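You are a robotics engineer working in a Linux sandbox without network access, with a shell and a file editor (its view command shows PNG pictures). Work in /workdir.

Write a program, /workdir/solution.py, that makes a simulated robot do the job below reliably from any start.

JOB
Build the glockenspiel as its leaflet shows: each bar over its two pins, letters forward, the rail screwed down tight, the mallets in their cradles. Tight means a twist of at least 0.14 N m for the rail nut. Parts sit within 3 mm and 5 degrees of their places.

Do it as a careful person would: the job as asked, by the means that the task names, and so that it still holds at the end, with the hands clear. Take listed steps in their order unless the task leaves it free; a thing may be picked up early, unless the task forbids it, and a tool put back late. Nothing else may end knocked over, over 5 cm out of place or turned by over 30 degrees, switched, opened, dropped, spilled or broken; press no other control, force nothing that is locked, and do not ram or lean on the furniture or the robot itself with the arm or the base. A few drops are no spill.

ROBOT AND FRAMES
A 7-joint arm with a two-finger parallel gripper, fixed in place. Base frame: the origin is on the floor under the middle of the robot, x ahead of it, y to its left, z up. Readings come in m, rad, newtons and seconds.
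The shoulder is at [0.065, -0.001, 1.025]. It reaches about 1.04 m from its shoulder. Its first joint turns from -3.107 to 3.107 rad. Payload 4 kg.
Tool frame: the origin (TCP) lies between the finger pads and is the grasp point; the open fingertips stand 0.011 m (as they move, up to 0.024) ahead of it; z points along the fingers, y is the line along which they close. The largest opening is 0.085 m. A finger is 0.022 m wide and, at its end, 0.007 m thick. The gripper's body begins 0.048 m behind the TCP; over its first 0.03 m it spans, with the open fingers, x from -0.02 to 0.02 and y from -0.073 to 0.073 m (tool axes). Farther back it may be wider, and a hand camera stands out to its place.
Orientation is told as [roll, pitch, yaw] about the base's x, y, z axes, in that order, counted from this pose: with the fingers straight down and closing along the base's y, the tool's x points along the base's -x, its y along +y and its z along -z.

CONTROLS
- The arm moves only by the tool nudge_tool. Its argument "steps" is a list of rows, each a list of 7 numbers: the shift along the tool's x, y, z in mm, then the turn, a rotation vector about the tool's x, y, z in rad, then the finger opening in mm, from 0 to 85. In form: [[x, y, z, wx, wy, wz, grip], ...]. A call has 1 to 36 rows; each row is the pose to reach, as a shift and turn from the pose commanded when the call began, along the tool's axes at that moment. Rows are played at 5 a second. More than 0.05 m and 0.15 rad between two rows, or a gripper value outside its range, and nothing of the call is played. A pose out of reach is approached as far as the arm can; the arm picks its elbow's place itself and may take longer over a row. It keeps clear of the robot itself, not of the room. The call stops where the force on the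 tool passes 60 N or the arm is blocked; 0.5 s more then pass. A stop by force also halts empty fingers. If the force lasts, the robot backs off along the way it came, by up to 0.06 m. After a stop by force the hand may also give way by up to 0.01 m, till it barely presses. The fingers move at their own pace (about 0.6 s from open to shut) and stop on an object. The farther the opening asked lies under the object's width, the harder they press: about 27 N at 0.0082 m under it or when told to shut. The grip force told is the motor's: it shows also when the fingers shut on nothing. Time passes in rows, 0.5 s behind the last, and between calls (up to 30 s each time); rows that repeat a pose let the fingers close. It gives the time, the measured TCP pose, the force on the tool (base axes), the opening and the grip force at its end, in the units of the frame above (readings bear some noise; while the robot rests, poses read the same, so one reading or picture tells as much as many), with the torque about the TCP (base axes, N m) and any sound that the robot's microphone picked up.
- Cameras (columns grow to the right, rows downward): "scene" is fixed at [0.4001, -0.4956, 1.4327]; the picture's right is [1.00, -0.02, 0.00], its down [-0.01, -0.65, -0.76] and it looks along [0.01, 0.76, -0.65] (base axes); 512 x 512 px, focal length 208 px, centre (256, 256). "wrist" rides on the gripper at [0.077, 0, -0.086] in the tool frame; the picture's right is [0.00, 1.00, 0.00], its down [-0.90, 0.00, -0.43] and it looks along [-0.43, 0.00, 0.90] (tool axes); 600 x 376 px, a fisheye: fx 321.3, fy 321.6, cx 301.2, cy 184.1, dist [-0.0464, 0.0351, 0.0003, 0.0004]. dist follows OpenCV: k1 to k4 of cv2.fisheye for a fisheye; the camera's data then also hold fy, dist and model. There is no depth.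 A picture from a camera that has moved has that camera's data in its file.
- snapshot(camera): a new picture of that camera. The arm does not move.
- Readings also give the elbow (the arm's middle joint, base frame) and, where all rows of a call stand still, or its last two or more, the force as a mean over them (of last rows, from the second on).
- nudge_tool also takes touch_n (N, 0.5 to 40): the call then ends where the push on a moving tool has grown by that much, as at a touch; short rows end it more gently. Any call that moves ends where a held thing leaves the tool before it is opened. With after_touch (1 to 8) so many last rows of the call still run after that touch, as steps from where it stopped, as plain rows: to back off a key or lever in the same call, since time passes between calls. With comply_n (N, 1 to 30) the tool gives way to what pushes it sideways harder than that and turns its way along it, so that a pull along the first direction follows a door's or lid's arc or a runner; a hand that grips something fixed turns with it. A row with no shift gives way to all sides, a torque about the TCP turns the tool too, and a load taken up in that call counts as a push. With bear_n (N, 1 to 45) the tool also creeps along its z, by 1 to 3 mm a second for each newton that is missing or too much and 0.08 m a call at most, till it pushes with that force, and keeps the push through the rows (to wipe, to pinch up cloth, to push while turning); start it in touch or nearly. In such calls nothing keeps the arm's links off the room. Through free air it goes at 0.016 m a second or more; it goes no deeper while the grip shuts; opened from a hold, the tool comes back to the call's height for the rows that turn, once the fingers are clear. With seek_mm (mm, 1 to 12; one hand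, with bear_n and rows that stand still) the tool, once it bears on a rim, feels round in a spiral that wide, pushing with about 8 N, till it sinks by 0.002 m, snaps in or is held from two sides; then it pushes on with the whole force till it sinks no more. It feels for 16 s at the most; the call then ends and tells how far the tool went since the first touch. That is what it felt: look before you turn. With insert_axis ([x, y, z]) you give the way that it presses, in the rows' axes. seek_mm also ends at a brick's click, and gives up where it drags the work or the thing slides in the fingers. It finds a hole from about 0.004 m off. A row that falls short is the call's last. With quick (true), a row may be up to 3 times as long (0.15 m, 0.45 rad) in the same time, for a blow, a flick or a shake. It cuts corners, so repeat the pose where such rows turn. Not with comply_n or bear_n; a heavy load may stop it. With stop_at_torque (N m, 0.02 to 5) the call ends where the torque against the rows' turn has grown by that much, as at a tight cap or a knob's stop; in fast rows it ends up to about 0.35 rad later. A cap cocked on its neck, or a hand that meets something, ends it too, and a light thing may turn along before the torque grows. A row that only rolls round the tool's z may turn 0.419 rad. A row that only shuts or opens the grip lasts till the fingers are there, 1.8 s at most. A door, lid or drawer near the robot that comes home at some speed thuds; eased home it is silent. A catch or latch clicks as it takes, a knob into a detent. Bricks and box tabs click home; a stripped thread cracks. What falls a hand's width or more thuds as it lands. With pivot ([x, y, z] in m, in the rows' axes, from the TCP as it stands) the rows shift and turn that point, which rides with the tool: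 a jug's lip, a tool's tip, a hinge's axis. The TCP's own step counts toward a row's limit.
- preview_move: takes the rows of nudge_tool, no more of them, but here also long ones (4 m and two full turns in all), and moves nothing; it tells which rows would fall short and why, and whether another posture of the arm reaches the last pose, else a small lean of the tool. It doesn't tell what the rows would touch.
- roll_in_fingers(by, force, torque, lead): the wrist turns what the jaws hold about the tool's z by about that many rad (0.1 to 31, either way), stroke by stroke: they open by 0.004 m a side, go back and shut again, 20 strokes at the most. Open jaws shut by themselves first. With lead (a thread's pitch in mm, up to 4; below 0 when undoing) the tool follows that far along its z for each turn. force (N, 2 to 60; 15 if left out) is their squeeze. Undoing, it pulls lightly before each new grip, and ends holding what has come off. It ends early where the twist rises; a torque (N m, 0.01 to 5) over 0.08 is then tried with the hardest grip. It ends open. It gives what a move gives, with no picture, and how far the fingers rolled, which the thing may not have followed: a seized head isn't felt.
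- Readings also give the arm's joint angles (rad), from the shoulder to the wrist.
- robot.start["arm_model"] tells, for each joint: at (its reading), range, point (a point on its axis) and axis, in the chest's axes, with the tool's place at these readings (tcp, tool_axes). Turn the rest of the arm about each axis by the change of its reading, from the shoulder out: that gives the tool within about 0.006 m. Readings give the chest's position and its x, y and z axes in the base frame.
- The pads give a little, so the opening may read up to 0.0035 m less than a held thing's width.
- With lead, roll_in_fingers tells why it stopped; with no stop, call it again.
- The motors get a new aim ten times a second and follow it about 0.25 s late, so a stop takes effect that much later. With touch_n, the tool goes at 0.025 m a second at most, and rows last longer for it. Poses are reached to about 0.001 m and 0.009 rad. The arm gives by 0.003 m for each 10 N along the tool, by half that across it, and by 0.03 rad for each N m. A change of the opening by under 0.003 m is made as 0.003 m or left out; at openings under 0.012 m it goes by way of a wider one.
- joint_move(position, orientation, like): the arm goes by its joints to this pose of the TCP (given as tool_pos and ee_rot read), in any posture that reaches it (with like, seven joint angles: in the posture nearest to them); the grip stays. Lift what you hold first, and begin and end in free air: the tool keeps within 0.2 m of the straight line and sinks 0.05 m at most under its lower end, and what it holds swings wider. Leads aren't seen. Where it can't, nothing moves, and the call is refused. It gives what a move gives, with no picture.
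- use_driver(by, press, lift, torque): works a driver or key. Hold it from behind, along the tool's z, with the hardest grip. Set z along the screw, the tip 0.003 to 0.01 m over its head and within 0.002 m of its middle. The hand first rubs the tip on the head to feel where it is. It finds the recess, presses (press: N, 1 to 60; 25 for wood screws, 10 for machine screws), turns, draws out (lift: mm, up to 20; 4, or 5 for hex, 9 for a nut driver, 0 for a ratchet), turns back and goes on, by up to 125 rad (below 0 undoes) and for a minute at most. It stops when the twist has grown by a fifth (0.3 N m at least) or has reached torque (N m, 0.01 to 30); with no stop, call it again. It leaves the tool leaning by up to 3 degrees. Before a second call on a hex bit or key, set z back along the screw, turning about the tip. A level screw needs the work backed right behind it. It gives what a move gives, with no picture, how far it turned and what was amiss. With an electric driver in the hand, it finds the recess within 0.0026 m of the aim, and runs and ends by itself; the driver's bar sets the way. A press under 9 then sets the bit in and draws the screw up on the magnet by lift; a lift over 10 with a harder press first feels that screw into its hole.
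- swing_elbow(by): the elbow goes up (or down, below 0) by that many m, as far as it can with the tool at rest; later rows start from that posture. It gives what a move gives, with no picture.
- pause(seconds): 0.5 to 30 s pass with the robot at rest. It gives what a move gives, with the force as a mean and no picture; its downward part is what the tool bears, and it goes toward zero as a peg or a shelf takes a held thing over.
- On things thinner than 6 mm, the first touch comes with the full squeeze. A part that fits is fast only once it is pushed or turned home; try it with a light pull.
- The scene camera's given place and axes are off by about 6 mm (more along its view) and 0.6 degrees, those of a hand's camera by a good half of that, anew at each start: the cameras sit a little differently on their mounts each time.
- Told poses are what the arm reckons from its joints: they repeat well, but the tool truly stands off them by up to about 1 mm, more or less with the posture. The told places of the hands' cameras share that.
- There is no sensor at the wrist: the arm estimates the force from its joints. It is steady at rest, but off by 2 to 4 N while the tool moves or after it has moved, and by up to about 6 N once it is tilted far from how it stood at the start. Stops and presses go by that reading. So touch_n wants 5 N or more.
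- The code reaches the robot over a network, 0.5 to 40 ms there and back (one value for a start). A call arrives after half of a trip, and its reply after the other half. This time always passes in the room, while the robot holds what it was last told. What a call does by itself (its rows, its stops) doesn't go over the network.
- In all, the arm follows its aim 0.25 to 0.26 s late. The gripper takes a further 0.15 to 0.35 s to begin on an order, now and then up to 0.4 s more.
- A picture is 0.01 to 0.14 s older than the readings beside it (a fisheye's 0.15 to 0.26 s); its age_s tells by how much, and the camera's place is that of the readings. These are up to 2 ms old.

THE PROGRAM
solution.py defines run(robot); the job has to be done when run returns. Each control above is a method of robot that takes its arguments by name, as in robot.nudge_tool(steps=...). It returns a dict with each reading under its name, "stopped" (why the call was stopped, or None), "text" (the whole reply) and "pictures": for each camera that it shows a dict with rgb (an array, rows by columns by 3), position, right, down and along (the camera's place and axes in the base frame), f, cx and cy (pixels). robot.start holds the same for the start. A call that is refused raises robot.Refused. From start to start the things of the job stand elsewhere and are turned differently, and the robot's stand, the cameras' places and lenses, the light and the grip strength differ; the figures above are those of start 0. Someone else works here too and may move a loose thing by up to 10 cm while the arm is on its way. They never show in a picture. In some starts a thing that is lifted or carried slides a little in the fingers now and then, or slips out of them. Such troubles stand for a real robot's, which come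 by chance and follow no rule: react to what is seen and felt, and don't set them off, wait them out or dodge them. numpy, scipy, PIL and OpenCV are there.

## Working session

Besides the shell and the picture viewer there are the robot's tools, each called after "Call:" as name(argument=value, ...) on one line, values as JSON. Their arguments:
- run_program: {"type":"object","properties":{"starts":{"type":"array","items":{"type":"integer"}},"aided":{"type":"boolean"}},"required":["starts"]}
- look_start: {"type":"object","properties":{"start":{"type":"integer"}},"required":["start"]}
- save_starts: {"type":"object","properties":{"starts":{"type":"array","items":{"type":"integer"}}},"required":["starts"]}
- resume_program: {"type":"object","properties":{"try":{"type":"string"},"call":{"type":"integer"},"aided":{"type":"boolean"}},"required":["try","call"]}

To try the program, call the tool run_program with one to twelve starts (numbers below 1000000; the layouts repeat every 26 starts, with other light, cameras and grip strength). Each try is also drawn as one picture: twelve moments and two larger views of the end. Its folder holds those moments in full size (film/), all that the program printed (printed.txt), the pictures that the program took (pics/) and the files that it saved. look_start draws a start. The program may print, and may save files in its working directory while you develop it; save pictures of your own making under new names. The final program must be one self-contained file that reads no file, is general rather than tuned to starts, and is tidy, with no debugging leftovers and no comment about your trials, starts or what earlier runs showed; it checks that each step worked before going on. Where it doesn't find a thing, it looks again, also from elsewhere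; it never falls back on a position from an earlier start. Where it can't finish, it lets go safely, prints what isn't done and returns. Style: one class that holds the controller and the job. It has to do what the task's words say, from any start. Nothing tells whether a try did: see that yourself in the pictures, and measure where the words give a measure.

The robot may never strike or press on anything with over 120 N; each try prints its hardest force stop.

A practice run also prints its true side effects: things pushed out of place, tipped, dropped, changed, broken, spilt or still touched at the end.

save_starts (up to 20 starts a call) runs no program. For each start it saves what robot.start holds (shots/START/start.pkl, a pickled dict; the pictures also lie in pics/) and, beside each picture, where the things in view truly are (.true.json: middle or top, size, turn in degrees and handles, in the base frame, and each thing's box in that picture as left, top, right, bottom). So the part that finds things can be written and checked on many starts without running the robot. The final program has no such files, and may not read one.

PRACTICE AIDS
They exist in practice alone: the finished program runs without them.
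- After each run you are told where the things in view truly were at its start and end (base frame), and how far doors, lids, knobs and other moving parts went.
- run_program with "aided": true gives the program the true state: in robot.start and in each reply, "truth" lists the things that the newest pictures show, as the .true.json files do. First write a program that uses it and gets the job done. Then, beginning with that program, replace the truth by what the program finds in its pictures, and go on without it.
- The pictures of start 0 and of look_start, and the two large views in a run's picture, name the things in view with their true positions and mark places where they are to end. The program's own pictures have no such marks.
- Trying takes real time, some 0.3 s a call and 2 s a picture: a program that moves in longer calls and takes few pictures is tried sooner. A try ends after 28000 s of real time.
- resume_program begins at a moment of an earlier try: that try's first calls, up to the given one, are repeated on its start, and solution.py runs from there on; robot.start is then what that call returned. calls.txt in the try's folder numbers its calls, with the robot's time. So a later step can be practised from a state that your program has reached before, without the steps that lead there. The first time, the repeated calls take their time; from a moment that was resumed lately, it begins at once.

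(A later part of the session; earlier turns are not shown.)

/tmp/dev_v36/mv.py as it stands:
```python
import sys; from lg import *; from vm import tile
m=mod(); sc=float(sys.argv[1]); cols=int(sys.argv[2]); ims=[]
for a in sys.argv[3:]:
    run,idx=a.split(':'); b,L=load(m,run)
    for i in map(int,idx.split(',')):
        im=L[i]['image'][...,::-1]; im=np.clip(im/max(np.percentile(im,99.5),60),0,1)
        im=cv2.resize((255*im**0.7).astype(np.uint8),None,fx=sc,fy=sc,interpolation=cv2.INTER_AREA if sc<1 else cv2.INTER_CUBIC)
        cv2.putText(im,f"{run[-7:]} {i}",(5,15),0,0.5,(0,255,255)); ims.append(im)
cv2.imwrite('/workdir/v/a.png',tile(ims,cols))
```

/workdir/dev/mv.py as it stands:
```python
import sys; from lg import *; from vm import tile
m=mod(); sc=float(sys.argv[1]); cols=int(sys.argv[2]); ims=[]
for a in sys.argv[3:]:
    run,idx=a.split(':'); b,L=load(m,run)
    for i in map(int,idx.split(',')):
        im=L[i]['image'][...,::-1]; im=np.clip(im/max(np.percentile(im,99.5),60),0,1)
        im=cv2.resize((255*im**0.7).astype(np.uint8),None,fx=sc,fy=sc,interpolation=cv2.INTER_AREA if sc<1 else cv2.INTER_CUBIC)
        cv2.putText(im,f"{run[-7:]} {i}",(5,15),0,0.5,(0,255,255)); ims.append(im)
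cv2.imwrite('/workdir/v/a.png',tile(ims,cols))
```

```bash
cd /workdir/dev; head -c 28000 p4_job.py
```

```text
    # ---------------------------------------------------------------- taking a part

    def strain(self, tool):
        """How awkward a pose is for the arm; infinite if it cannot take it."""
        if not self.reachable(tool):
            return np.inf
        return (tilt_of(tool) + 0.1 * abs(wrap(yaw_of(tool) - self.bearing(tool[:3, 3])))
                + 15 * max(0, self.stretch(tool) - EASY_STRETCH))

    def effort(self, tool, opening, obstacles):
        """The strain of a pose, and more where the hand has little room; infinite if it has none."""
        strain = self.strain(tool)
        if strain == np.inf:
            return strain
        boxes = placed(tool, hand_boxes(opening))
        room, to_leaflet = clearance(boxes, obstacles[:-1]), clearance(boxes, obstacles[-1:])
        if room < 0.4 * MM or to_leaflet < -9 * MM:
            return np.inf
        return strain + 100 * max(0, 4 * MM - room) + 20 * max(0, 15 * MM - to_leaflet) + 200 * max(0, 3 * MM - to_leaflet)

    def choose_seat(self, part, held, seats, obstacles):
        """The cost of the easiest of some seats for a part that is held so, and that seat."""
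        least, best, back = np.inf, part.seat, inv(held)
        for bound, extra, seat in sorted(((extra + self.strain(self.frame @ seat @ back), extra, seat)
                                          for extra, seat in seats), key=lambda way: way[0]):
            if bound >= least:
                break
            cost = extra + self.effort(shifted(self.frame @ seat @ back, part.hover * UP), part.width + 7 * MM, obstacles)
            if cost < least:
                least, best = cost, seat
        return least, best

    def choose_grip(self, part, grips, seats):
        """The tool's pose in the part's axes, and the opening, that suit both taking it and one of the seats."""
        obstacles, least, best = self.obstacles(part), np.inf, None
        for bound, extra, grip in sorted(((extra + self.strain(part.pose @ grip), extra, grip) for extra, grip in grips),
                                         key=lambda way: way[0]):
            if bound >= least:
                break
            tools = [shifted(part.pose @ grip, high * UP) for high in (0, APPROACH)]
            extra += sum(np.all(np.less(gap(tools[0], snag), (15 * MM, 0.35))) for snag in part.snags)
            cost, opening = min((extra + narrow + max(self.effort(tool, part.width + spare, obstacles) for tool in tools),
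                                 part.width + spare) for narrow, spare in ((0, 13 * MM), (0.15, 8 * MM), (0.4, 5 * MM)))
            if cost < least:
                cost += self.choose_seat(part, inv(grip), seats, obstacles)[0]
            if cost < least:
                least, best = cost, (grip, opening)
        return best

    def lay_bys(self, part):
        """Free places across the mats, as seats for a part; the more room round one, the less it costs."""
        obstacles, seats = self.obstacles(part), []
        for mat, x, y, yaw in product(self.mats, (-0.02, 0.02), np.linspace(0, 0.09, 7), (-0.25, 0, 0.25)):
            spot = mat @ flat((x, y, MAT[2] + part.half[2]), yaw)
            margins = sum(clearance([(spot, part.half + (10 * MM, wide * MM, 0))], obstacles) > 0 for wide in (6, 18, 30))
            seats += [(2 / margins, inv(self.frame) @ spot @ flat((0, 0, 0), turn)) for turn in (0, np.pi) if margins]
        return seats

    def errands(self, part):
        """What may be done with a part, the most useful first, each with the grips and the seats for it.
        A bar that lies askew is laid across a mat; what lies the wrong way up is turned over there."""
        if not part.face_down and not part.on_rim:
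            yield self.put, part.grips, part.seats
        elif part.kind == 'nut':
            spots = self.lay_bys(part)
            tip = pose(turn=(0, -1.05, 0)) if part.on_rim else pose(5 * MM * UP, (0, 1.35, 0))
            stands = [(cost, spot @ flat((0, 0, 0), yaw) @ tip) for (cost, spot), yaw in product(spots, (0, np.pi / 2))]
            if part.on_rim:
                yield self.roll_over, part.grips, stands
            for side in (1.4, -1.4, 1.0, -1.0, 2.0, -2.0) if part.face_down else ():
                part.pose = flat(part.pose[:3, 3], self.bearing(part.pose[:3, 3]) + side)
                yield self.roll_over, part.end_grips, stands
            yield self.lay_down, part.grips, spots
        if part.kind == 'bar':
            spots, obstacles, foot = self.lay_bys(part), self.obstacles(part), pose((part.length / 2, 0, 0))
            if part.face_down:
                stands = [(cost + 4 * angle, spot @ foot @ pose(turn=(0, angle, 0)) @ inv(foot) @ pose(turn=np.pi * axis))
                          for (cost, spot), angle, axis in product(spots, (1.2, 1.3, 1.4), np.eye(3)[:2])]
                grips = [(self.choose_seat(part, inv(grip), stands, obstacles)[0], grip) for grip in part.end_grips]
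                yield self.tip_over, grips, stands
                spots = [(cost + min(extra + self.effort(self.frame @ spot @ grip, part.width + 11 * MM, obstacles)
                                     for extra, grip in grips), spot) for cost, spot in spots]
            yield self.lay_down, part.grips, spots

    def slides(self, part):
        """Ways to slide a part to where it can be gripped: each a cost, the pose of the shut fingers
        behind the part or on its top, which of the two it is, and the shift."""
        def pushing(tool, by):
            return max(self.effort(shifted(tool, share * by + 2 * MM * UP), 0.0, obstacles) for share in (0, 0.3, 0.7, 1))

        obstacles, level = self.obstacles(part), flat(part.pose[:3, 3], yaw_of(part.pose))
        least = min(clearance([(shifted(level, MM * UP), part.half)], obstacles), 0) - MM
        front = min(apply(inv(self.frame), level[:3, 3])[1], -0.15) - 5 * MM
        for angle in np.arange(8) * np.pi / 4:
            way = level @ flat((0, 0, 0), angle)
            for distance in np.arange(15, 125, 10) * MM:
                there = shifted(level, distance * way[:3, 0])
                if (clearance([(shifted(there, MM * UP), part.half)], obstacles) < least
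                        or apply(inv(self.frame), there[:3, 3])[1] < front):
                    break
                if any(self.effort(there @ grip, part.width + 11 * MM, obstacles) < 2.5 for _, grip in part.grips):
                    by, spots = (distance + 6 * MM) * way[:3, 0], [(0, 0, part.half[2])]
                    if part.kind == 'nut' or abs(np.sin(2 * angle)) < 0.5:
                        back = part.half[round(abs(np.sin(angle)))] + 15 * MM
                        spots += [(-back, side, MM - part.half[2]) for side in (0, -5 * MM, 5 * MM)]
                    for on_top, group in ((True, spots[:1]), (False, spots[1:])):
                        tools = [way @ pose(spot) @ grip_at(0, 0, turn, lean, 0.0)
                                 for spot, turn, lean in product(group, np.arange(16) * np.pi / 8, (0, 0.3, 0.6, 0.9))
                                 if on_top or abs(np.sin(2 * turn)) < 0.5]
                        for cost, tool in sorted(((pushing(tool, by), tool) for tool in tools), key=lambda way: way[0])[:1]:
                            yield cost + 10 * distance + on_top, tool, on_top, by
                    break

    def slide(self, part):
        """Pushes or draws a part that cannot be gripped to a freer spot, by another way if one has failed."""
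        ways = sorted((way for way in self.slides(part) if way[0] < np.inf), key=lambda way: way[0])
        print('   slides', [(round(float(w[0]), 1), w[2], np.round(w[3] @ self.frame[:3, :2] * 1e3).tolist()) for w in ways])  # DEV
        if ways:
            _, tool, on_top, by = ways[sum(gap(part.pose, other)[0] < 8 * MM for other in part.stuck) % len(ways)]
            part.stuck.append(part.pose)
            self.travel(shifted(tool, APPROACH * UP), 0.0)
            self.lower(self.rows(self.aim, shifted(tool, -5 * MM * UP * on_top), 0.003))
            if on_top:
                self.move(shifted(self.aim, by), step=0.004, bear_n=9)
            else:
                self.move(shifted(self.aim, 2 * MM * UP * bool(self.reading['stopped'])))
                self.move(shifted(self.aim, by), step=0.004, touch_n=14)
                self.move(shifted(self.aim, -3 * MM * unit(by)))
            part.pose = shifted(part.pose, (self.tool - tool)[:3, 3] * (1, 1, 0))

    def plan(self, part):
        """The best errand that a grip allows, its seats, that grip and the opening; else the part is pushed."""
        for errand, grips, seats in self.errands(part):
            way = self.choose_grip(part, grips, seats)
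            if way:
                return errand, seats, *way
        self.slide(part)
        raise Setback('there was no room for the fingers')

    def approach(self, part):
        """Brings the open fingers over a part and makes sure that it still lies there. Returns the plan."""
        for _ in range(3):
            errand, seats, grip, opening = self.plan(part)
            self.travel(shifted(part.pose @ grip, APPROACH * UP), opening)
            view = self.look()
            slack = (2, 2, 0, 0, 0, 40) if part.kind == 'nut' else (4, 4, 0, 0, 0, 40)
            place = self.fit([view], part.outline, part.pose, slack, (10, 7, 5, 3, 2, 1.5))[0]
            mark = max(self.likeness(view, part, place), self.agreement(view, part, place) * (part.kind == 'nut'))
            print(part.name, 'seen', errand.__name__, fmt(inv(self.frame) @ place), round(mark, 2), 'tool', fmt(inv(self.frame) @ self.tool), opening)  # DEV
            if mark < 0.58:
                break
            distance, angle = gap(part.pose, place)
            part.pose = place
            if distance < 7 * MM and angle < 0.15:
                return errand, seats, grip
        raise Setback('it is not where it was')

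    def lower(self, poses, force=6.0):
        """Goes down through poses until the hand touches. Returns how far it is still above the last."""
        self.play(poses, touch_n=force)
        return self.tool[2, 3] - poses[-1][2, 3]

    def holding(self):
        return self.reading['gripper_force'] > 8 and -3.6 * MM < self.reading['width'] - self.part.width < 3 * MM

    def pick(self, part, grip):
        tool = part.pose @ grip
        self.move(shifted(tool, APPROACH * 0.6 * UP), step=0.01, rest=0)
        short = self.lower(self.rows(self.aim, tool, 0.004) + [tool] * 2)
        if short > 2 * MM:
            short = self.lower(self.rows(self.aim, tool, 0.002) + [tool] * 2)
        if short > {'nut': 5, 'rail': 4}.get(part.kind, 2) * MM:
            part.snags.append(tool)
            raise Setback('the fingers met something on their way down')
        if self.reading['stopped']:
            self.move(shifted(self.aim, 1.5 * MM * UP))
        self.set_fingers(0.0)
        self.part, self.held = part, inv(self.tool) @ part.pose
        self.held[1, 3] = 0
        print('   gripped', self.reading['width'], self.reading['gripper_force'], fmt(grip @ inv(self.tool) @ part.pose), round(short * 1e3, 1))  # DEV
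        if not self.holding():
            raise Setback('the fingers did not close on it')
        self.carry(shifted(self.aim, 20 * MM * UP), step=0.007)

    def carry(self, tool, **options):
        why = self.move(tool, rest=2, **options)
        if why or not self.holding():
            raise Setback(why or 'it slipped out of the fingers')

    def lay_down(self, part, seats):
        """Lowers the held part onto one of these spots and lets it go."""
        tool = self.frame @ self.choose_seat(part, self.held, seats, self.obstacles())[1] @ inv(self.held)
        self.travel(shifted(tool, 20 * MM * UP))
        self.lower(self.rows(self.aim, tool, 0.003))
        state(self, '   laid')  # DEV
        self.release()

    def tip_over(self, part, seats):
        """Stands the held bar on its far end, past the upright, and lets it fall on its back."""
        self.lay_down(part, seats)
        upright = part.pose[:3, 0] * np.sign(part.pose[2, 0])
        foot = part.pose[:3, 3] - upright * part.length / 2
        part.pose = flat(foot + BAR_HEIGHT / 2 * UP, np.arctan2(upright[1], upright[0])) @ pose((part.length / 2, 0, 0))

    def roll_over(self, nut, seats):
        """Sets a nut that is upside down on its rim, or one that stands on its rim with its +x face up."""
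        self.lay_down(nut, seats)
        top = -nut.pose[:3, 2]
        vars(nut).update(nut.forms[not nut.on_rim], pose=flat(nut.pose[:3, 3], np.arctan2(top[1], top[0])))

    # ---------------------------------------------------------------- seating a part

    def check_hold(self, view):
        """Measures how the part lies in the fingers: as before, or else somewhere round there after a slide."""
        part, fits = self.part, []
        slack = {'nut': (2, 2, 1, 20, 20, 0), 'mallet': (6, 1, 2, 0, 80, 20)}.get(part.kind, (5, 1, 2, 15, 80, 20))
        slides = product(np.array([0, -6, 6, -13, 13]) * MM, (0,) if part.kind == 'nut' else (0, -0.1, 0.1))
        for slide, pitch in [(0, 0), *slides]:
            guess = view['tool'] @ pose((0, 0, 0.02), (0, pitch, 0)) @ pose((slide, 0, -0.02)) @ self.held
            place = self.fit([view], part.outline, guess, slack, (8, 5, 3, 2, 1.5) if fits else (3, 2, 1.5))[0]
            fits.append((self.agreement(view, part, place) - 0.04 * min(len(fits), 2), place))
            if fits[-1][0] > 0.85:
                break
        mark, place = max(fits, key=lambda fit: fit[0])
        print('   hold', fmt(inv(view['tool'] @ self.held) @ place), round(mark, 2), len(fits))  # DEV
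        if mark < (0.35 if part.kind == 'nut' else 0.5):
            raise Setback('it does not lie well in the fingers')
        self.held = inv(view['tool']) @ place
        return place

    def aim_at_seat(self, part, seats):
        """Brings the held part over its seat by sight, and returns the seat's pose."""
        seat, frame = self.choose_seat(part, self.held, seats, self.obstacles())[1], self.frame
        self.travel(shifted(frame @ seat, (part.hover + 10 * MM) * UP) @ inv(self.held))
        for _ in range(4):
            if not self.holding():
                raise Setback('it slipped out of the fingers')
            view = self.look()
            frame = self.follow_frame([view], bulk(part, self.check_hold(view)))
            nearby = [(extra + gap(seat, other)[1], other) for extra, other in seats]
            cost, seat = self.choose_seat(part, self.held, nearby, self.obstacles())
            if cost == np.inf:
                raise Setback('it cannot be seated the way it is held')
            target = shifted(frame @ seat, part.hover * UP) @ inv(self.held)
            distance, angle = gap(self.tool, target)
            if distance < 3 * MM and angle < 0.03:
                break
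            self.carry(target, step=0.005)
        return frame @ seat

    def descent(self, seat, high, low, step, wiggle=0.0, swing=0.0, about=(0, 0, 0), dip=0.0):
        """Tool poses that sink the held part between two heights over its seat. It circles by
        `wiggle`, swings about its point `about`, and that point hangs lowest by the angle `dip`."""
        poses, pivot = [], apply(seat, about)
        count = int(np.ceil((high - low) / step))
        for k, z in enumerate(np.linspace(high, low, count + 1)):
            share, phase = min(1, k / 2, (count - k) / 2), k * np.pi / 3
            shift = wiggle * share * np.array([np.cos(phase), np.sin(phase), 0]) + z * UP
            turn = swing * share * np.sin(phase) * UP + dip * np.cross(UP, unit(pivot - seat[:3, 3]))
            poses.append(pose(pivot + shift, turn) @ pose(-pivot) @ seat @ inv(self.held))
        return poses

    def feel_for_stud(self):
        """Circles ever wider with the nut bearing on the stud's tip, until it drops on."""
        start = self.tool
        for angles in np.arange(36).reshape(-1, 3) * np.pi / 6:
            self.play([shifted(start, np.array([radius * np.cos(angle), radius * np.sin(angle), -2]) * MM)
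                       for angle, radius in zip(angles, 0.7 + 0.14 * angles)])
            print('   feel', np.round((self.tool-start)[:3,3]@self.frame[:3,:3]*1e3,1), self.reading['ft_force'])  # DEV
            if self.tool[2, 3] < start[2, 3] - 1.4 * MM:
                break
        self.aim = self.tool

    def sink(self, part, seat, wide):
        """Lowers the held part onto its pins, studs or cradles, circling that widely. Tells whether it went on."""
        if part.kind == 'bar':
            short = self.lower(self.descent(seat, 12 * MM, 5.8 * MM, 0.8 * MM, 0.6 * wide))
            allowed = 1.8 * MM
        elif part.kind == 'mallet':
            short = self.lower(self.descent(seat, 13 * MM, 1 * MM, 1 * MM))
            allowed = 3 * MM
        elif part.kind == 'nut':
            poses, allowed = self.descent(seat, 13 * MM, 7 * MM, 0.35 * MM, 0.6 * MM), 2 * MM
            short = self.lower(poses, 5)
            if short > allowed:
                print('   touch', np.round((self.tool-poses[-1])[:3,3]@self.frame[:3,:3]*1e3,1), self.reading['ft_force'])  # DEV
                self.feel_for_stud()
                short = self.lower(self.rows(self.aim, shifted(self.aim, (poses[-1] - self.aim)[2, 3] * UP), MM), 5)
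        else:
            near = (np.sign(self.held[0, 0]) * STUD_X, 0, 0)
            self.play(self.descent(seat, 21 * MM, 15.5 * MM, 0.3 * MM, 1.1 * wide, 0, near, 0.014)
                      + self.descent(seat, 15.2 * MM, 10 * MM, 0.3 * MM, 0, 0.01, near, 0.014), touch_n=9)
            state(self, '   rail')  # DEV
            short = np.inf if self.reading['stopped'] else self.lower(self.descent(seat, 11 * MM, 0.5 * MM, 1 * MM), 8)
            allowed = 12 * MM
        print('   sink', round(short * 1e3, 1), fmt(inv(seat) @ self.tool @ self.held), (self.reading['stopped'] or '')[:40])  # DEV
        return short < allowed

    def release(self):
        part = self.part
        part.pose = self.tool @ self.held
        self.set_fingers(part.width + 7 * MM)
        self.part = None
        self.move(shifted(self.aim, 25 * MM * UP), step=0.008, rest=2)

    def put(self, part, seats):
        for wide in (0.8, 0.8, 1.3, 1.8):
            seat = self.aim_at_seat(part, seats)
            if self.sink(part, seat, wide * MM) and self.holding():
                self.release()
                return
            self.carry(shifted(seat, part.hover * UP) @ inv(self.held), step=0.004)
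        raise Setback('it does not go onto its place')

    def offset(self, views, part):
        """How far the ends of a part are beside its seat and above it; infinite if it is not there."""
        others = [box for other in self.kit if other.done and other is not part and other.seat[2, 3] >= part.seat[2, 3]
                  for box in bulk(other, self.frame @ other.seat)]
        seat = self.follow_frame(views, bulk(part, self.frame @ part.seat)) @ part.seat
        slack = {'nut': (2, 2, 3, 50, 50, 0), 'mallet': (4, 2, 2, 0, 15, 20),
                 'rail': (3, 3, 3, 20, 15, 10), 'bar': (3, 3, 4, 15, 60, 30)}[part.kind]
        place, share = max((self.fit(views, part.outline, shifted(seat, high * UP), slack, (6, 4, 3, 2, 1.5), others)
                            for high in (0, 3 * MM, 6 * MM)[:3 if part.kind == 'nut' else 1]), key=lambda fit: fit[1])
        ends = np.array([[-0.6], [0.6]]) * part.half * (1, 0, 0)
        errors = apply(place, ends) - apply(seat, ends)
        print('   sits', part.name, len(views), fmt(inv(seat) @ place), round(share, 2))  # DEV
        if share < 0.45:
            return np.inf, np.inf
        part.pose = place
        return np.linalg.norm(errors[:, :2], axis=1).max(), errors[:, 2].max()

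    def sits(self, part, views=None):
        """Whether a part lies in its place; a nut may still stand high on its stud."""
        beside, above = self.offset(views or self.close_views(part, self.frame @ part.seat), part)
        return beside < 2.2 * MM and above < {'nut': 9.5, 'mallet': 6.5}.get(part.kind, 3.5) * MM

    def check_seat(self, part):
        """Looks at a part that has just been let go. A nut has to rest on the start of the thread."""
        if not self.sits(part, [self.look()] if part.kind == 'bar' else None):
            raise Setback('it does not sit in its place')
        if part.kind == 'nut' and (part.pose - self.frame @ part.seat)[2, 3] < 3 * MM:
            part.face_down = True
            raise Setback('it slides over the thread this way up')

    # ---------------------------------------------------------------- screwing

    def choose_stroke(self, nut):
        """The tool poses of one clockwise stroke round a stud, as upright and as long as reach allows."""
        centre, obstacles = flat(apply(self.frame, nut.seat[:3, 3])), self.obstacles(nut)
        for lean, swing in ((0, 1.1), (0.15, 0.9), (0.3, 0.8), (0.45, 0.75), (0.6, 0.6), (0.75, 0.5)):
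            for middle in self.bearing(centre[:3, 3]) + np.array([0, -0.3, 0.3]):
                stroke = [centre @ grip_at(0, -4 * MM, middle + turn, lean, nut.width)
                          for turn in np.linspace(swing, -swing, round(16 * swing) + 1)]
                if all(self.stretch(tool) < 0.715 and self.effort(tool, 0.028, obstacles) < np.inf for tool in stroke):
                    return stroke, 2 * swing
        raise Failure(f'the {nut.name} is out of reach')

    def twist(self, nut, stroke):
        """Makes one stroke on a nut with the hardest grip. Counts the signs that the nut stood fast: the
        twist ends the stroke, and the pads ride up over the nut's knurls, which widens the opening."""
        self.aim = blend(self.aim, self.tool, 0.6)
        self.play(stroke[:1] * 2)
        self.set_fingers(0.0)
        widths, count, stopped = [self.reading['width']], 4 if len(stroke) > 10 else 2, None
        if abs(widths[0] - nut.width) > 3.6 * MM:
            raise Setback('the fingers did not close on it')
        for first in range(1, len(stroke), count):
            stopped = self.play(stroke[first:first + count], stop_at_torque=TWIST)
            widths.append(self.reading['width'])
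            if stopped:
                break
        if stopped and 'torque' not in stopped:
            raise Setback(f'the stroke ended early: {stopped}')
        self.log.append(f"{np.diff(widths).max() * 1e3:.1f}{'S' if stopped else ''}")  # DEV
        self.set_fingers(0.029)
        self.move(stroke[0], rest=0)
        return bool(stopped) + int(np.diff(widths).max() > 0.35 * MM)

    def screw(self, nut):
        """Turns a nut until it stands fast stroke after stroke, and looks whether it is down on the rail."""
        stroke, angle = self.choose_stroke(nut)
        self.unflip()
        self.travel(shifted(stroke[0], APPROACH * UP), 0.03)
        if self.lower(self.rows(self.aim, stroke[0], 0.004) + stroke[:1]) > 3 * MM:
            raise Setback('the fingers met something on their way down')
        fast = 0
        self.log = []  # DEV
        for _ in range(int(9 * 2 * np.pi / angle)):
            signs = self.twist(nut, stroke)
            fast = fast + signs if signs else 0
            if fast >= 4:
                break
        print('   screw', round(angle, 2), round(len(self.log) * angle / 2 / np.pi, 1), *self.log)  # DEV
        self.move(shifted(self.aim, APPROACH * UP), step=0.01)
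        if fast < 4 or self.offset(self.close_views(nut, self.frame @ nut.seat), nut)[1] > 1.5 * MM:
            raise Setback('it is not yet tight on the rail')

    # ---------------------------------------------------------------- the job

    def set_down(self):
        """Puts a held part back where it was taken, or else onto what lies under it, and lifts the hand."""
        part = self.part
        if part is not None and self.holding():
            home = part.pose @ inv(self.held)
            with suppress(Setback):
                self.move(shifted(self.aim, 15 * MM * UP), step=0.005)
                self.travel(shifted(home, APPROACH * UP))
            self.lower(self.rows(self.aim, shifted(self.aim, (self.table - self.aim[2, 3]) * UP), 0.003))
        if part is not None:
            part.pose = flat((self.tool @ self.held)[:3, 3], yaw_of(self.tool @ self.held))
            self.part = None
        if self.opening == 0 and (part is not None or self.reading['width'] > 2 * MM):
            self.set_fingers(min(self.reading['width'] + 9 * MM, 0.085))
        self.rise(0.11)

    def unflip(self):
        """Takes the empty hand high up and turns the wrist back, if that has flipped over."""
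        if self.reading['joint angles'][5] < 0:
            print('FLIPPED', np.round(self.reading['joint angles'], 2))  # DEV
            perch = self.perch(self.bearing(self.frame[:3, 3]))
            for _ in range(3):
                with suppress(Setback):
                    self.travel(perch)
            self.unwind(perch)

    def install(self, part):
        """Takes a part to its place. After each setback it looks afresh where the part and the frame are."""
        for attempt in range(16):
            try:
                self.unflip()
                if attempt > 1:
                    self.check_frame()
                near = part.pose is not None and gap(part.pose, self.frame @ part.seat)[0] < 20 * MM
                seated = near and self.sits(part)
                if not seated and (attempt or near or part.pose is None or part.face_down or part.kind == 'nut'):
                    self.locate(part)
                if not seated or part.face_down:
                    errand, seats, grip = self.approach(part)
                    self.pick(part, grip)
                    errand(part, seats)
                    if errand != self.put:
                        continue
                    self.check_seat(part)
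                if part.kind == 'nut':
                    self.screw(part)
                part.done = True
                return
            except (Setback, self.robot.Refused) as why:
                print(f'The {part.name}: {why}.')
                self.set_down()
        raise Failure(f'the {part.name} could not be fitted')

    def complete(self, kind):
        """Installs all parts of a kind, and again those that a last look does not find in their places."""
        parts = [part for part in self.kit if part.kind == kind]
        for _ in range(3):
            for part in parts:
                if not part.done:
                    self.install(part)
            if kind in ('rail', 'nut'):
                return
            views = self.close_views(parts[0], self.frame @ parts[len(parts) // 2].seat)
            for part in parts:
                part.done = self.sits(part, views)
            if all(part.done for part in parts):
                return
        raise Failure(f'the {kind}s do not stay in their places')

    def prepare(self):
        for _ in range(3):
            try:
                self.find_frame()
                self.calibrate()
                return self.take_stock()
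            except (Setback, self.robot.Refused) as why:
                print(f'Getting ready: {why}.')
                self.rise(0.25)
        raise Failure('the work cannot be made out')

    def rise(self, height):
        self.move(shifted(self.aim, UP * max(0, self.table + height - self.aim[2, 3])), step=0.015, rest=2)
        self.aim = self.tool

    def build(self):
        try:
            self.prepare()
            for kind in ('bar', 'rail', 'nut', 'mallet'):
                self.complete(kind)
        except (Setback, Failure, self.robot.Refused) as why:
            print(f'Stopped: {why}.')
        with suppress(Setback, self.robot.Refused):
            self.set_down()
            self.rise(0.2)
        missing = [part.name for part in self.kit if not part.done]
        print('Not done: ' + ', '.join(missing) + '.' if missing else 'The glocke
```

```bash
cd /workdir/dev; tail -c +28001 p4_job.py; cat dbg.py drop.py
```

```text
nspiel is built.')


def run(robot):
    Builder(robot).build()


import pickle, time
def fmt(a):
    e=Rotation.from_matrix(a[:3,:3]).as_euler('xyz')
    return f"{np.round(a[:3,3]*1e3,2)} {np.round(np.degrees(e),2)}"
def draw(b,view,things,scale=2):
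    im=cv2.resize((255*(view['image'][...,::-1]/255)**0.7).astype(np.uint8),None,fx=scale,fy=scale,interpolation=cv2.INTER_CUBIC)
    for outline,place in things:
        P=apply(place,outline(apply(inv(place),view['camera'][:3,3]))[:,:3])
        for u in b.project(view,P):
            u=(u+.5)*scale-.5
            if abs(u).max()<5000: cv2.circle(im,(int(u[0]*16),int(u[1]*16)),12,(0,255,0),-1,cv2.LINE_AA,4)
    return im
def state(b,tag=''):
    r=b.reading
    print(tag,'t',r['time_s'],'tool',fmt(inv(b.frame)@b.tool) if b.frame is not None else r['tool_pos'],'F',r.get('mean force',r['ft_force']),'T',r['ft_torque'],'w',r['width'],r['gripper_force'],(r['stopped'] or '')[:90],[l for l in r['text'].split('\n') if ':' not in l or l.startswith(('sound','heard','roll'))])

import hashlib, inspect
LOG=[]
_look=Builder.look
def _logged(self):
    r=self.robot.snapshot(camera='wrist'); v=self.view_of(r['pictures']['wrist'])
    tags=[f.function for f in inspect.stack(0)[1:6] if f.function not in('<listcomp>','build','run')]
    LOG.append(dict({k:x for k,x in v.items() if k not in('rgb','image')},md5=hashlib.md5(np.ascontiguousarray(v['rgb']).tobytes()).hexdigest(),tags=tags,truth=r.get('truth'),
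        frame=self.frame,trim=self.trim,held=None if self.part is None else self.held.copy(),part=getattr(self.part,'name',None),t=self.reading['time_s'],joints=self.reading['joint angles'],
        poses={p.name:p.pose for p in self.kit},done=[p.name for p in self.kit if p.done],leaflet=self.leaflet,mats=list(self.mats),balance=self.balance.copy()))
    return v
Builder.look=_logged
_print=print
OUT=open('dev.txt','w') if __name__!='sol_off' else None
def print(*a):
    _print(f"{B[0].reading['time_s']:.0f}|{len(LOG)-1}",*a,file=OUT,flush=True) if B else _print(*a)
B=[]
def run(robot):
    np.set_printoptions(suppress=True,linewidth=200)
    B.append(Builder(robot))
    try: B[0].build()
    finally: pickle.dump(LOG,open('log.pkl','wb')); _print('left',[p.name for p in B[0].kit if not p.done])
def resumed(robot,run,i):
    np.set_printoptions(suppress=True,linewidth=200)
    s=int(run.split('start')[-1]); st=pickle.load(open(f'/workdir/shots/{s%26}/start.pkl','rb'))
    robot.start.setdefault('arm_model',st['arm_model'])
    b=Builder(robot); B.append(b); LL=pickle.load(open(f'/workdir/runs/{run}/log.pkl','rb')); v=LL[i]
    b.frame=v['frame']; b.trim=v['trim']; b.table=b.frame[2,3]; b.leaflet=v['leaflet']; b.held=v['held']
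    for p in b.kit:
        p.pose=v['poses'][p.name]; p.done=p.name in v['done']
        if p.name==v['part']: b.part=p; b.opening=0.0
    v0=[v for v in LL if v['tags'][0]=='approach'][0]
    if 'mats' in v: b.mats=v['mats']; b.balance=v['balance']
    else:
        keep=[p.pose for p in b.kit]
        for p in b.kit: p.pose=v0['poses'][p.name]
        b.mats=b.find_mats()
        for p,k in zip(b.kit,keep): p.pose=k
    return b
_play=Builder.play; DROPS={}; RNG=np.random.default_rng(int(time.time()))
def _dropping(self,poses,opening=None,**k):
    p=self.part
    if p is not None and len(poses)>8 and [f.function for f in inspect.stack(0)[1:4]]==['move','travel','aim_at_seat']:
        n=DROPS.setdefault(p.name,int(RNG.random()<0.12) if p.kind=='bar' else 1)
        if n:
            DROPS[p.name]-=1; j=int(RNG.integers(1,len(poses)-3)); _play(self,poses[:j]); _play(self,poses[j:j+5]+poses[j:j+5][-1:],p.width+0.02); self.set_fingers(0.0)
            return 'TEST DROP'
    return _play(self,poses,opening,**k)
Builder.play=_dropping
```

```bash
cd /workdir/dev; grep -n "def edges" p1_motion.py; sed -n '/bend = np.minimum/,$p' p1_motion.py; cat tl.sh py.sh off.py an.sh; ls ../runs | tail -30
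```

```text
240:    def edges(self, view, outline, place, reach, hidden):
        bend = np.minimum(before[best] - 2 * here[best] + after[best], -1e-6)
        offset = steps[1:-1][best[1]] + 0.25 * np.clip(0.5 * (before[best] - after[best]) / bend, -0.5, 0.5)
        darker = np.tanh(-change[:, 1:-1][best].mean(1) / 25)
        return points, np.einsum('ni,nij->nj', across, slopes), offset, np.maximum(peaks[best], 0), darker

    @staticmethod
    def weights(offset, contrast, reach):
        """Faint edges and outliers count for less."""
        return contrast ** 2 / (contrast ** 2 + 64) / (1 + (offset / max(0.5, reach / 3)) ** 2) ** 2 / 0.5 ** 2

    def fit(self, views, outline, place, slack, reaches=(8, 5, 3, 2, 1.5), hidden=()):
        """Fits a thing's pose to its edges. `slack` is how far the pose may be off, along and
        about the thing's own axes, in mm and mrad. Bright things may look a little larger than
        they are. Returns the pose and the share of its outline in view that was found."""
        start, prior = place, np.diag(1 / np.r_[np.maximum(slack, 0.01) * MM, 0.3] ** 2)
        for reach in reaches:
            found = [self.edges(view, outline, place, reach, hidden) for view in views]
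            points, slopes, offset, contrast, darker = (np.concatenate(part) for part in zip(*found))
            if len(points) < 12:
                return place, 0.0
            turning = np.cross(points - place[:3, 3], slopes)
            jacobian = np.column_stack([slopes @ place[:3, :3], turning @ place[:3, :3], darker])
            drift = inv(start) @ place
            step = np.zeros(7)
            for widen in (4, 2, 1, 1):
                weighted = jacobian.T * self.weights(offset - jacobian @ step, contrast, reach * widen)
                step = np.linalg.solve(weighted @ jacobian + prior,
                                       weighted @ offset - prior @ np.r_[drift[:3, 3], rotvec(drift), 0])
            place = place @ pose(step[:3], step[3:6])
        return place, float(np.mean((np.abs(offset - jacobian @ step) < 0.8) & (contrast > 4)))

#!/bin/bash
# tl.sh RUN from to [width]
awk -F'|' -v a=${2:-0} -v b=${3:-9999} '{split($2,x," "); if (x[1]>=a && x[1]<=b) print $2}' /workdir/runs/$1/dev.txt | grep -v "   frame\|  hold\|ELBOW\|gripped" | sed 's/  */ /g; s/\[ /[/g; s/ 0.0 \(0.0 \)*/ .. /g; s/\([0-9][0-9]\)\.[0-9]*/\1/g; s/-0\. /0 /g; s/the arm stopped on its way: //' | cut -c1-${4:-130}
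#!/bin/bash
cd /workdir/dev; (echo "from t_set import *"; echo "import builtins; P=builtins.print; np.set_printoptions(precision=2)"; cat) > /tmp/a_$$.py; PYTHONPATH=/workdir/dev:$PYTHONPATH python -W ignore /tmp/a_$$.py; rm /tmp/a_$$.py
import pickle,glob,sys,time,cv2,numpy as np
import importlib.util
def module(files):
    src=''.join(open('/workdir/dev/'+f).read() for f in files); open('/tmp/sol_off.py','w').write(src)
    spec=importlib.util.spec_from_file_location('sol_off','/tmp/sol_off.py'); m=importlib.util.module_from_spec(spec); spec.loader.exec_module(m); return m
class Dummy: pass
def load(m,run):
    V=pickle.load(open(run+'/views.pkl','rb')); s=int(run.split('start')[-1])
    r=Dummy(); r.start=pickle.load(open(f'/workdir/shots/{s%26}/start.pkl','rb')); b=m.Builder(r)
    T={}
    for v in V:
        v['image']=v['rgb'].astype(np.float32)
        for t in v['truth'] or []: T[(t['name'],tuple(t['centre']))]=t
    return s,b,V,list(T.values())
RUNS=sorted(glob.glob('/workdir/runs/01[56]_start*'),key=lambda r:int(r.split('start')[-1]))
def sets(m):
    import os
    CAL=pickle.load(open('/workdir/dev/cal.pkl','rb'))
    for run in sorted(glob.glob('/workdir/runs/01[89]_start*'))+RUNS:
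        if not os.path.exists(run+'/views.pkl'): continue
        s=int(run.split('start')[-1])
        if run in RUNS:
            s,b,V,T=load(m,run); b.trim,b.frame=CAL[s]; V=[v for v in V if v['tag']!='sweep']
            for v in V: v['camera']=v['told']@b.trim
        else:
            D=pickle.load(open(run+'/views.pkl','rb')); r=Dummy(); r.start=pickle.load(open(f'/workdir/shots/{s%26}/start.pkl','rb')); b=m.Builder(r)
            V,T,b.trim,b.frame=D['views'],D['truth'],D['trim'],D['frame']
            for v in V: v['image']=v['rgb'].astype(np.float32)
        b.table=b.frame[2,3]
        yield s,b,V,T
#!/bin/bash
for r in /workdir/runs/$1; do f=$r/dev.txt; [ -f $f ] || f=$r/printed.txt; echo "== $(basename $r)"; grep -E "The |Stopped|SHORT|LAG|FLIP|screw|Not done|Trace|Error" $f | sed "s/ 0.0 \(0.0 \)*/ .. /g; s/the arm stopped on its way: //; s/; the commanded.*//" | cut -c1-${2:-150} | awk -F'|' '{k=$2; sub(/^[0-9]+ /,"",k); if(k!=p) print; p=k}'; done
035_start19
035_start6
036_start0
036_start11
036_start12
036_start14
036_start19
036_start23
037_start23
038_start23
039_start23
040_start0
041_start19
041_start41
041_start42
041_start43
041_start44
041_start52
042_start19
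043_start19
044_start19
045_start19
046_start46
046_start47
046_start48
046_start49
046_start51
046_start63
047_start63
048_start63
```

```bash
cd /workdir/dev; ./tl.sh 046_start51 50 106 170
```

```text
50 sits green bar 1 [0.01 0.39 0.12] [0.26 -0.36 -0.33] 0.97
51 teal bar seen put [294 -80 17 ] [0. 0 102] 0.71 tool [294 -80 70] [-179 -0.17 102] 0.038000000000000006
53 sink -0.1 [-0.35 -0.37 5.71] [-0.18 -0.29 0.26] 
54 sits teal bar 1 [-0.15 -0.62 -0.28] [0.14 -0.44 -0.09] 0.94
55 blue bar seen put [-225 -124 17 ] [0. 0. 88] 0.82 tool [-225 -125 70] [179 -0.11 88] 0.038000000000000006
55 The blue bar: TEST DROP.
58 blue bar examined [-105 -93 24] [-4.76 -17 101] [0. 0.43 0.47]
64 blue bar examined [-106 -92 23] [-4.25 -20 100] [0.93]
64 slides [(0.2, False, [21, 4.0]), (0.2, False, [-4.0, 21]), (1.2, True, [-4.0, 21]), (1.2, True, [-17, 12]), (1.2, True, [-21, -4.0]), (1.2, True, [-12, -17]), (1.2, Tr
64 The blue bar: there was no room for the fingers.
68 blue bar examined [-91 -95 22] [-0.76 -20 90 ] [0.84]
68 slides [(0.2, False, [0.0, 21]), (0.2, False, [21, -0.0]), (1.6, True, [-15, 15]), (1.6, True, [-21, 0.0]), (1.6, True, [-15, -15]), (1.6, True, [-0.0, -21]), (1.6, Tr
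68 The blue bar: there was no room for the fingers.
72 blue bar examined [-90 -95 22] [-0.56 -20 89] [0.08 0.87 0.17]
72 slides [(0.2, False, [0.0, 21]), (0.2, False, [21, -0.0]), (1.6, True, [-15, 15]), (1.6, True, [-21, 0.0]), (1.6, True, [-15, -15]), (1.6, True, [-0.0, -21]), (1.6, Tr
72 The blue bar: there was no room for the fingers.
76 blue bar examined [-92 -94 23] [-1.22 -20 90] [0.72 0.71 0.72]
76 slides [(0.2, False, [-0.0, 21]), (0.2, False, [21, 0.0]), (1.6, True, [-15, 15]), (1.6, True, [-15, -15]), (1.6, True, [-0.0, 21]), (1.6, True, [-21, -0.0]), (1.6, Tr
76 The blue bar: there was no room for the fingers.
80 blue bar examined [-91 -94 22] [-1.07 -20 90] [0.07 0.82 0.83]
80 slides [(0.2, False, [-0.0, 21]), (0.2, False, [21, 0.0]), (1.6, True, [-0.0, 21]), (1.6, True, [-15, 15]), (1.6, True, [-21, -0.0]), (1.6, True, [-15, -15]), (1.6, Tr
80 The blue bar: there was no room for the fingers.
84 blue bar examined [-91 -95 22] [-1.16 -20 89 ] [0.84]
84 slides [(0.2, False, [21, -0.0]), (0.2, False, [0.0, 21]), (1.6, True, [0.0, 21]), (1.6, True, [-15, 15]), (1.6, True, [-21, 0.0]), (1.6, True, [-15, -15]), (1.6, True
84 The blue bar: there was no room for the fingers.
88 blue bar examined [-91 -95 22 ] [-0.93 -20 89] [0.76]
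88 slides [(0.2, False, [21, -0.0]), (0.2, False, [0.0, 21]), (1.6, True, [0.0, 21]), (1.6, True, [-15, 15]), (1.6, True, [-21, 0.0]), (1.6, True, [-15, -15]), (1.6, True
88 The blue bar: there was no room for the fingers.
92 blue bar examined [-80 -95 22] [-0.96 -20 91] [0.81]
92 slides [(0.2, False, [-1.0, 21]), (1.5, False, [21, 1.0])]
92 The blue bar: there was no room for the fingers.
96 blue bar examined [-91 -94 22 ] [-1.07 -20 89] [0.07 0.9 0.89]
96 slides [(0.2, False, [21, -0.0]), (0.2, False, [0.0, 21]), (1.6, True, [0.0, 21]), (1.6, True, [-15, 15]), (1.6, True, [-21, 0.0]), (1.6, True, [-15, -15]), (1.6, True
96 The blue bar: there was no room for the fingers.
100 blue bar examined [-91 -93 22] [-0.69 -20 89] [0.07 0.88 0.88]
100 slides [(0.2, False, [21, -0.0]), (0.2, False, [0.0, 21]), (1.6, True, [0.0, 21]), (1.6, True, [-15, 15]), (1.6, True, [-21, 0.0]), (1.6, True, [-15, -15]), (1.6, Tru
100 LAG [0.0069 0.003 ] [0.3 0.96 -0.46 1.38 0.11 0.94 1.8 ]
100 SHORT [0.0069 0.002 ] [0.29 0.96 -0.46 1.39 0.11 0.94 1.8 ] 0.566 []
100 The blue bar: there was no room for the fingers.
104 blue bar examined [-91 -87 24] [-0.65 -22 90] [0.11 0.88 0.88]
104 slides [(0.2, False, [21, 0.0]), (0.2, False, [-0.0, 21]), (1.6, True, [-0.0, 21]), (1.6, True, [-15, 15]), (1.6, True, [-21, -0.0]), (1.6, True, [-15, -15]), (1.6, T
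104 LAG [0.0064 0.0084] [0.26 0.98 -0.56 1.4 0.22 0.94 1.7 ]
104 SHORT [0.0063 0.0084] [0.26 0.98 -0.56 1.4 0.22 0.94 1.7 ] 0.563 []
104 The blue bar: there was no room for the fingers.
104 Stopped: the blue bar could not be fitted.
104 Not done: blue bar, purple bar, pink bar, rail, left nut, right nut, rear mallet, front mallet.
```

```bash
cd /workdir/dev; python mv.py 1 3 046_start51:62,63,64,66,67,68
```

```text
(no output)
```

View /workdir/v/a.png

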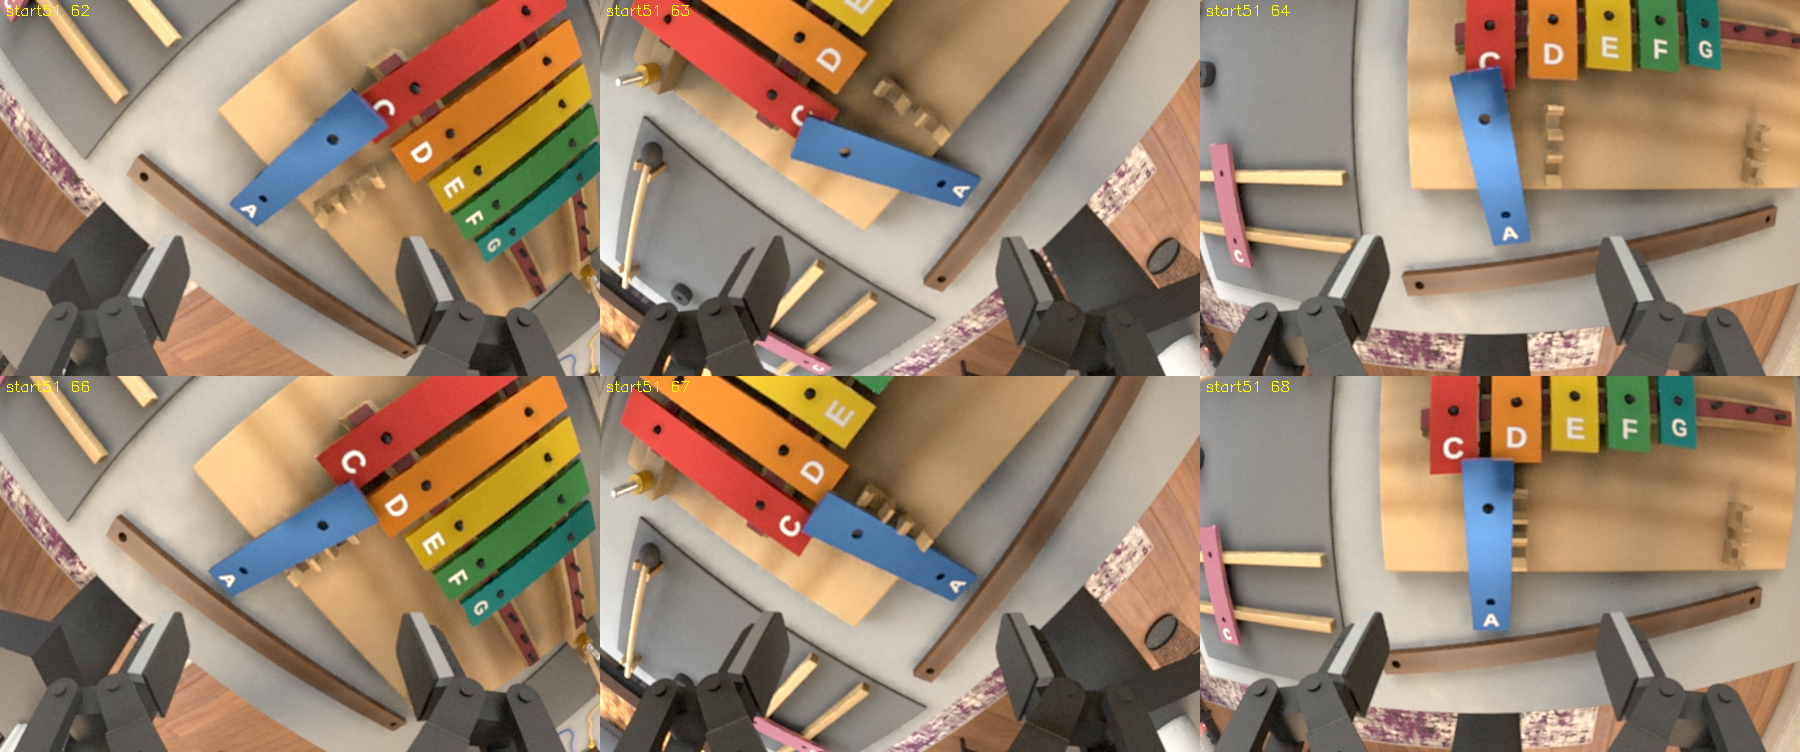

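```bash
cd /workdir/dev; cat t_set.py; cat t_roll.txt | head -30
```

```text
from lg import *
m=mod(); globals().update({k:v for k,v in vars(m).items() if not k.startswith('__') and k!='load'}); np.set_printoptions(suppress=True,precision=1,linewidth=200)
rng=np.random.default_rng(0)
def triples(L,tag):
    i=0
    while i<len(L)-2:
        if all(tag in L[i+k]['tags'][:3] for k in range(3)): yield i; i+=3
        else: i+=1
def tp(V,p):
    for v in V:
        for t in v['truth'] or []:
            if t['name']=='tone bar' and abs(t['size'][1]-p.length)<0.001: return flat(np.array(t['centre'])+UP*0.0005,np.radians(t['yaw'])+np.pi/2)
if __name__=='__main__':
  for run,name,idx in (('026_start4','teal bar',(58,63,68,73)),('026_start4','yellow bar',(46,)),('026_start0','yellow bar',(26,30)),('026_start3','red bar',(18,22))):
    b,L=load(m,run); p=[p for p in b.kit if p.name==name][0]
    for i in idx:
        V=L[i:i+3]; restore(b,V[0]); T=tp(V,p); out=''
        for cr in (False,True):
            m.CR[0]=cr; R=[]
            for k in range(8):
                g=T@pose(rng.normal(size=3)*(2,2,3)*MM,rng.normal(size=3)*(0.05,0.02,0.02))
                P,s=b.fit(V,p.outline,g,(6,5,8,120,100,60),(14,10,7,5,3,2,1.5)); R.append((s*100,(P[2,3]-T[2,3])*1e3,np.degrees(rotvec(inv(T)@P)[0])))
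            R=np.array(sorted(R)); out+=f" | {R[-1]} {R[4]} {R[0]} lvl {b.fit(V,p.outline,T,(3,3,0,0,0,30),(5,3,2,1.5))[1]:.2f}"
        print(name[:3],i,round((T[2,3]-b.table)*1e3,1),out)
def dry(b):
    def mv(*c,**k): b.aim=c[-1]; b.n=len(c)
    b.lift_elbow=lambda:None; b.move=mv; b.set_fingers=lambda o:setattr(b,"opening",o); b.__class__=type('Dry',(m.Builder,),{'tool':property(lambda s:s.aim)})
def stocked(pat='0[2-9][0-9]*'):
    seen=set()
    for run in [os.path.basename(r) for r in sorted(glob.glob('/workdir/runs/'+pat))[::-1] if os.path.exists(r+'/log.pkl')]:
        s=int(run.split('start')[-1])%26
        if s in seen: continue
        try: b,L=load(m,run)
        except Exception: continue
        ia=[i for i,v in enumerate(L) if v['tags'][0]=='approach']
        if not ia or L[0]['tags'][0]!='find_frame' or any(L[ia[0]]['poses'][p.name] is None for p in b.kit[:8]): continue
        seen.add(s); restore(b,L[ia[0]]); dry(b); yield run,b,L
m.print=lambda *a:None
for run,b,L in stocked('04[16]*'):
    out=run
    for q in b.kit[:9]: q.done=True
    for p in b.kit[9:11]:
        p.pose=b.frame@p.seat; p.face_down=True
        for step in range(4):
            for errand,grips,seats in b.errands(p):
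                way=b.choose_grip(p,grips,seats)
                if way: break
            if not way: out+=' NONE'; break
            out+=f' {errand.__name__[:4]}'
            if errand==b.put: break
            c,s=b.choose_seat(p,inv(way[0]),seats,b.obstacles(p)); t0=p.pose@way[0]; t1=b.frame@s@way[0]
            out+=f"({tilt_of(t0):.1f},{tilt_of(t1):.1f},{c:.1f})"
            try:
                b.aim=hand(apply(b.frame,(0,-0.05,0.2)),0.5); b.travel(shifted(t0,APPROACH*UP),way[1])
                b.aim=shifted(t0,20*MM*UP); b.part,b.held=p,inv(way[0]); b.travel(shifted(t1,20*MM*UP))
            except m.Setback: out+='NOWAY'
            b.part=None; p.pose=b.frame@s
            if errand==b.roll_over:
                top=-p.pose[:3,2]; vars(p).update(p.forms[not p.on_rim]); p.pose=flat(np.r_[p.pose[:2,3],b.table+MAT[2]+p.half[2]],np.arctan2(top[1],top[0]))
        p.done=True; out+=' |'
    P(out)
```

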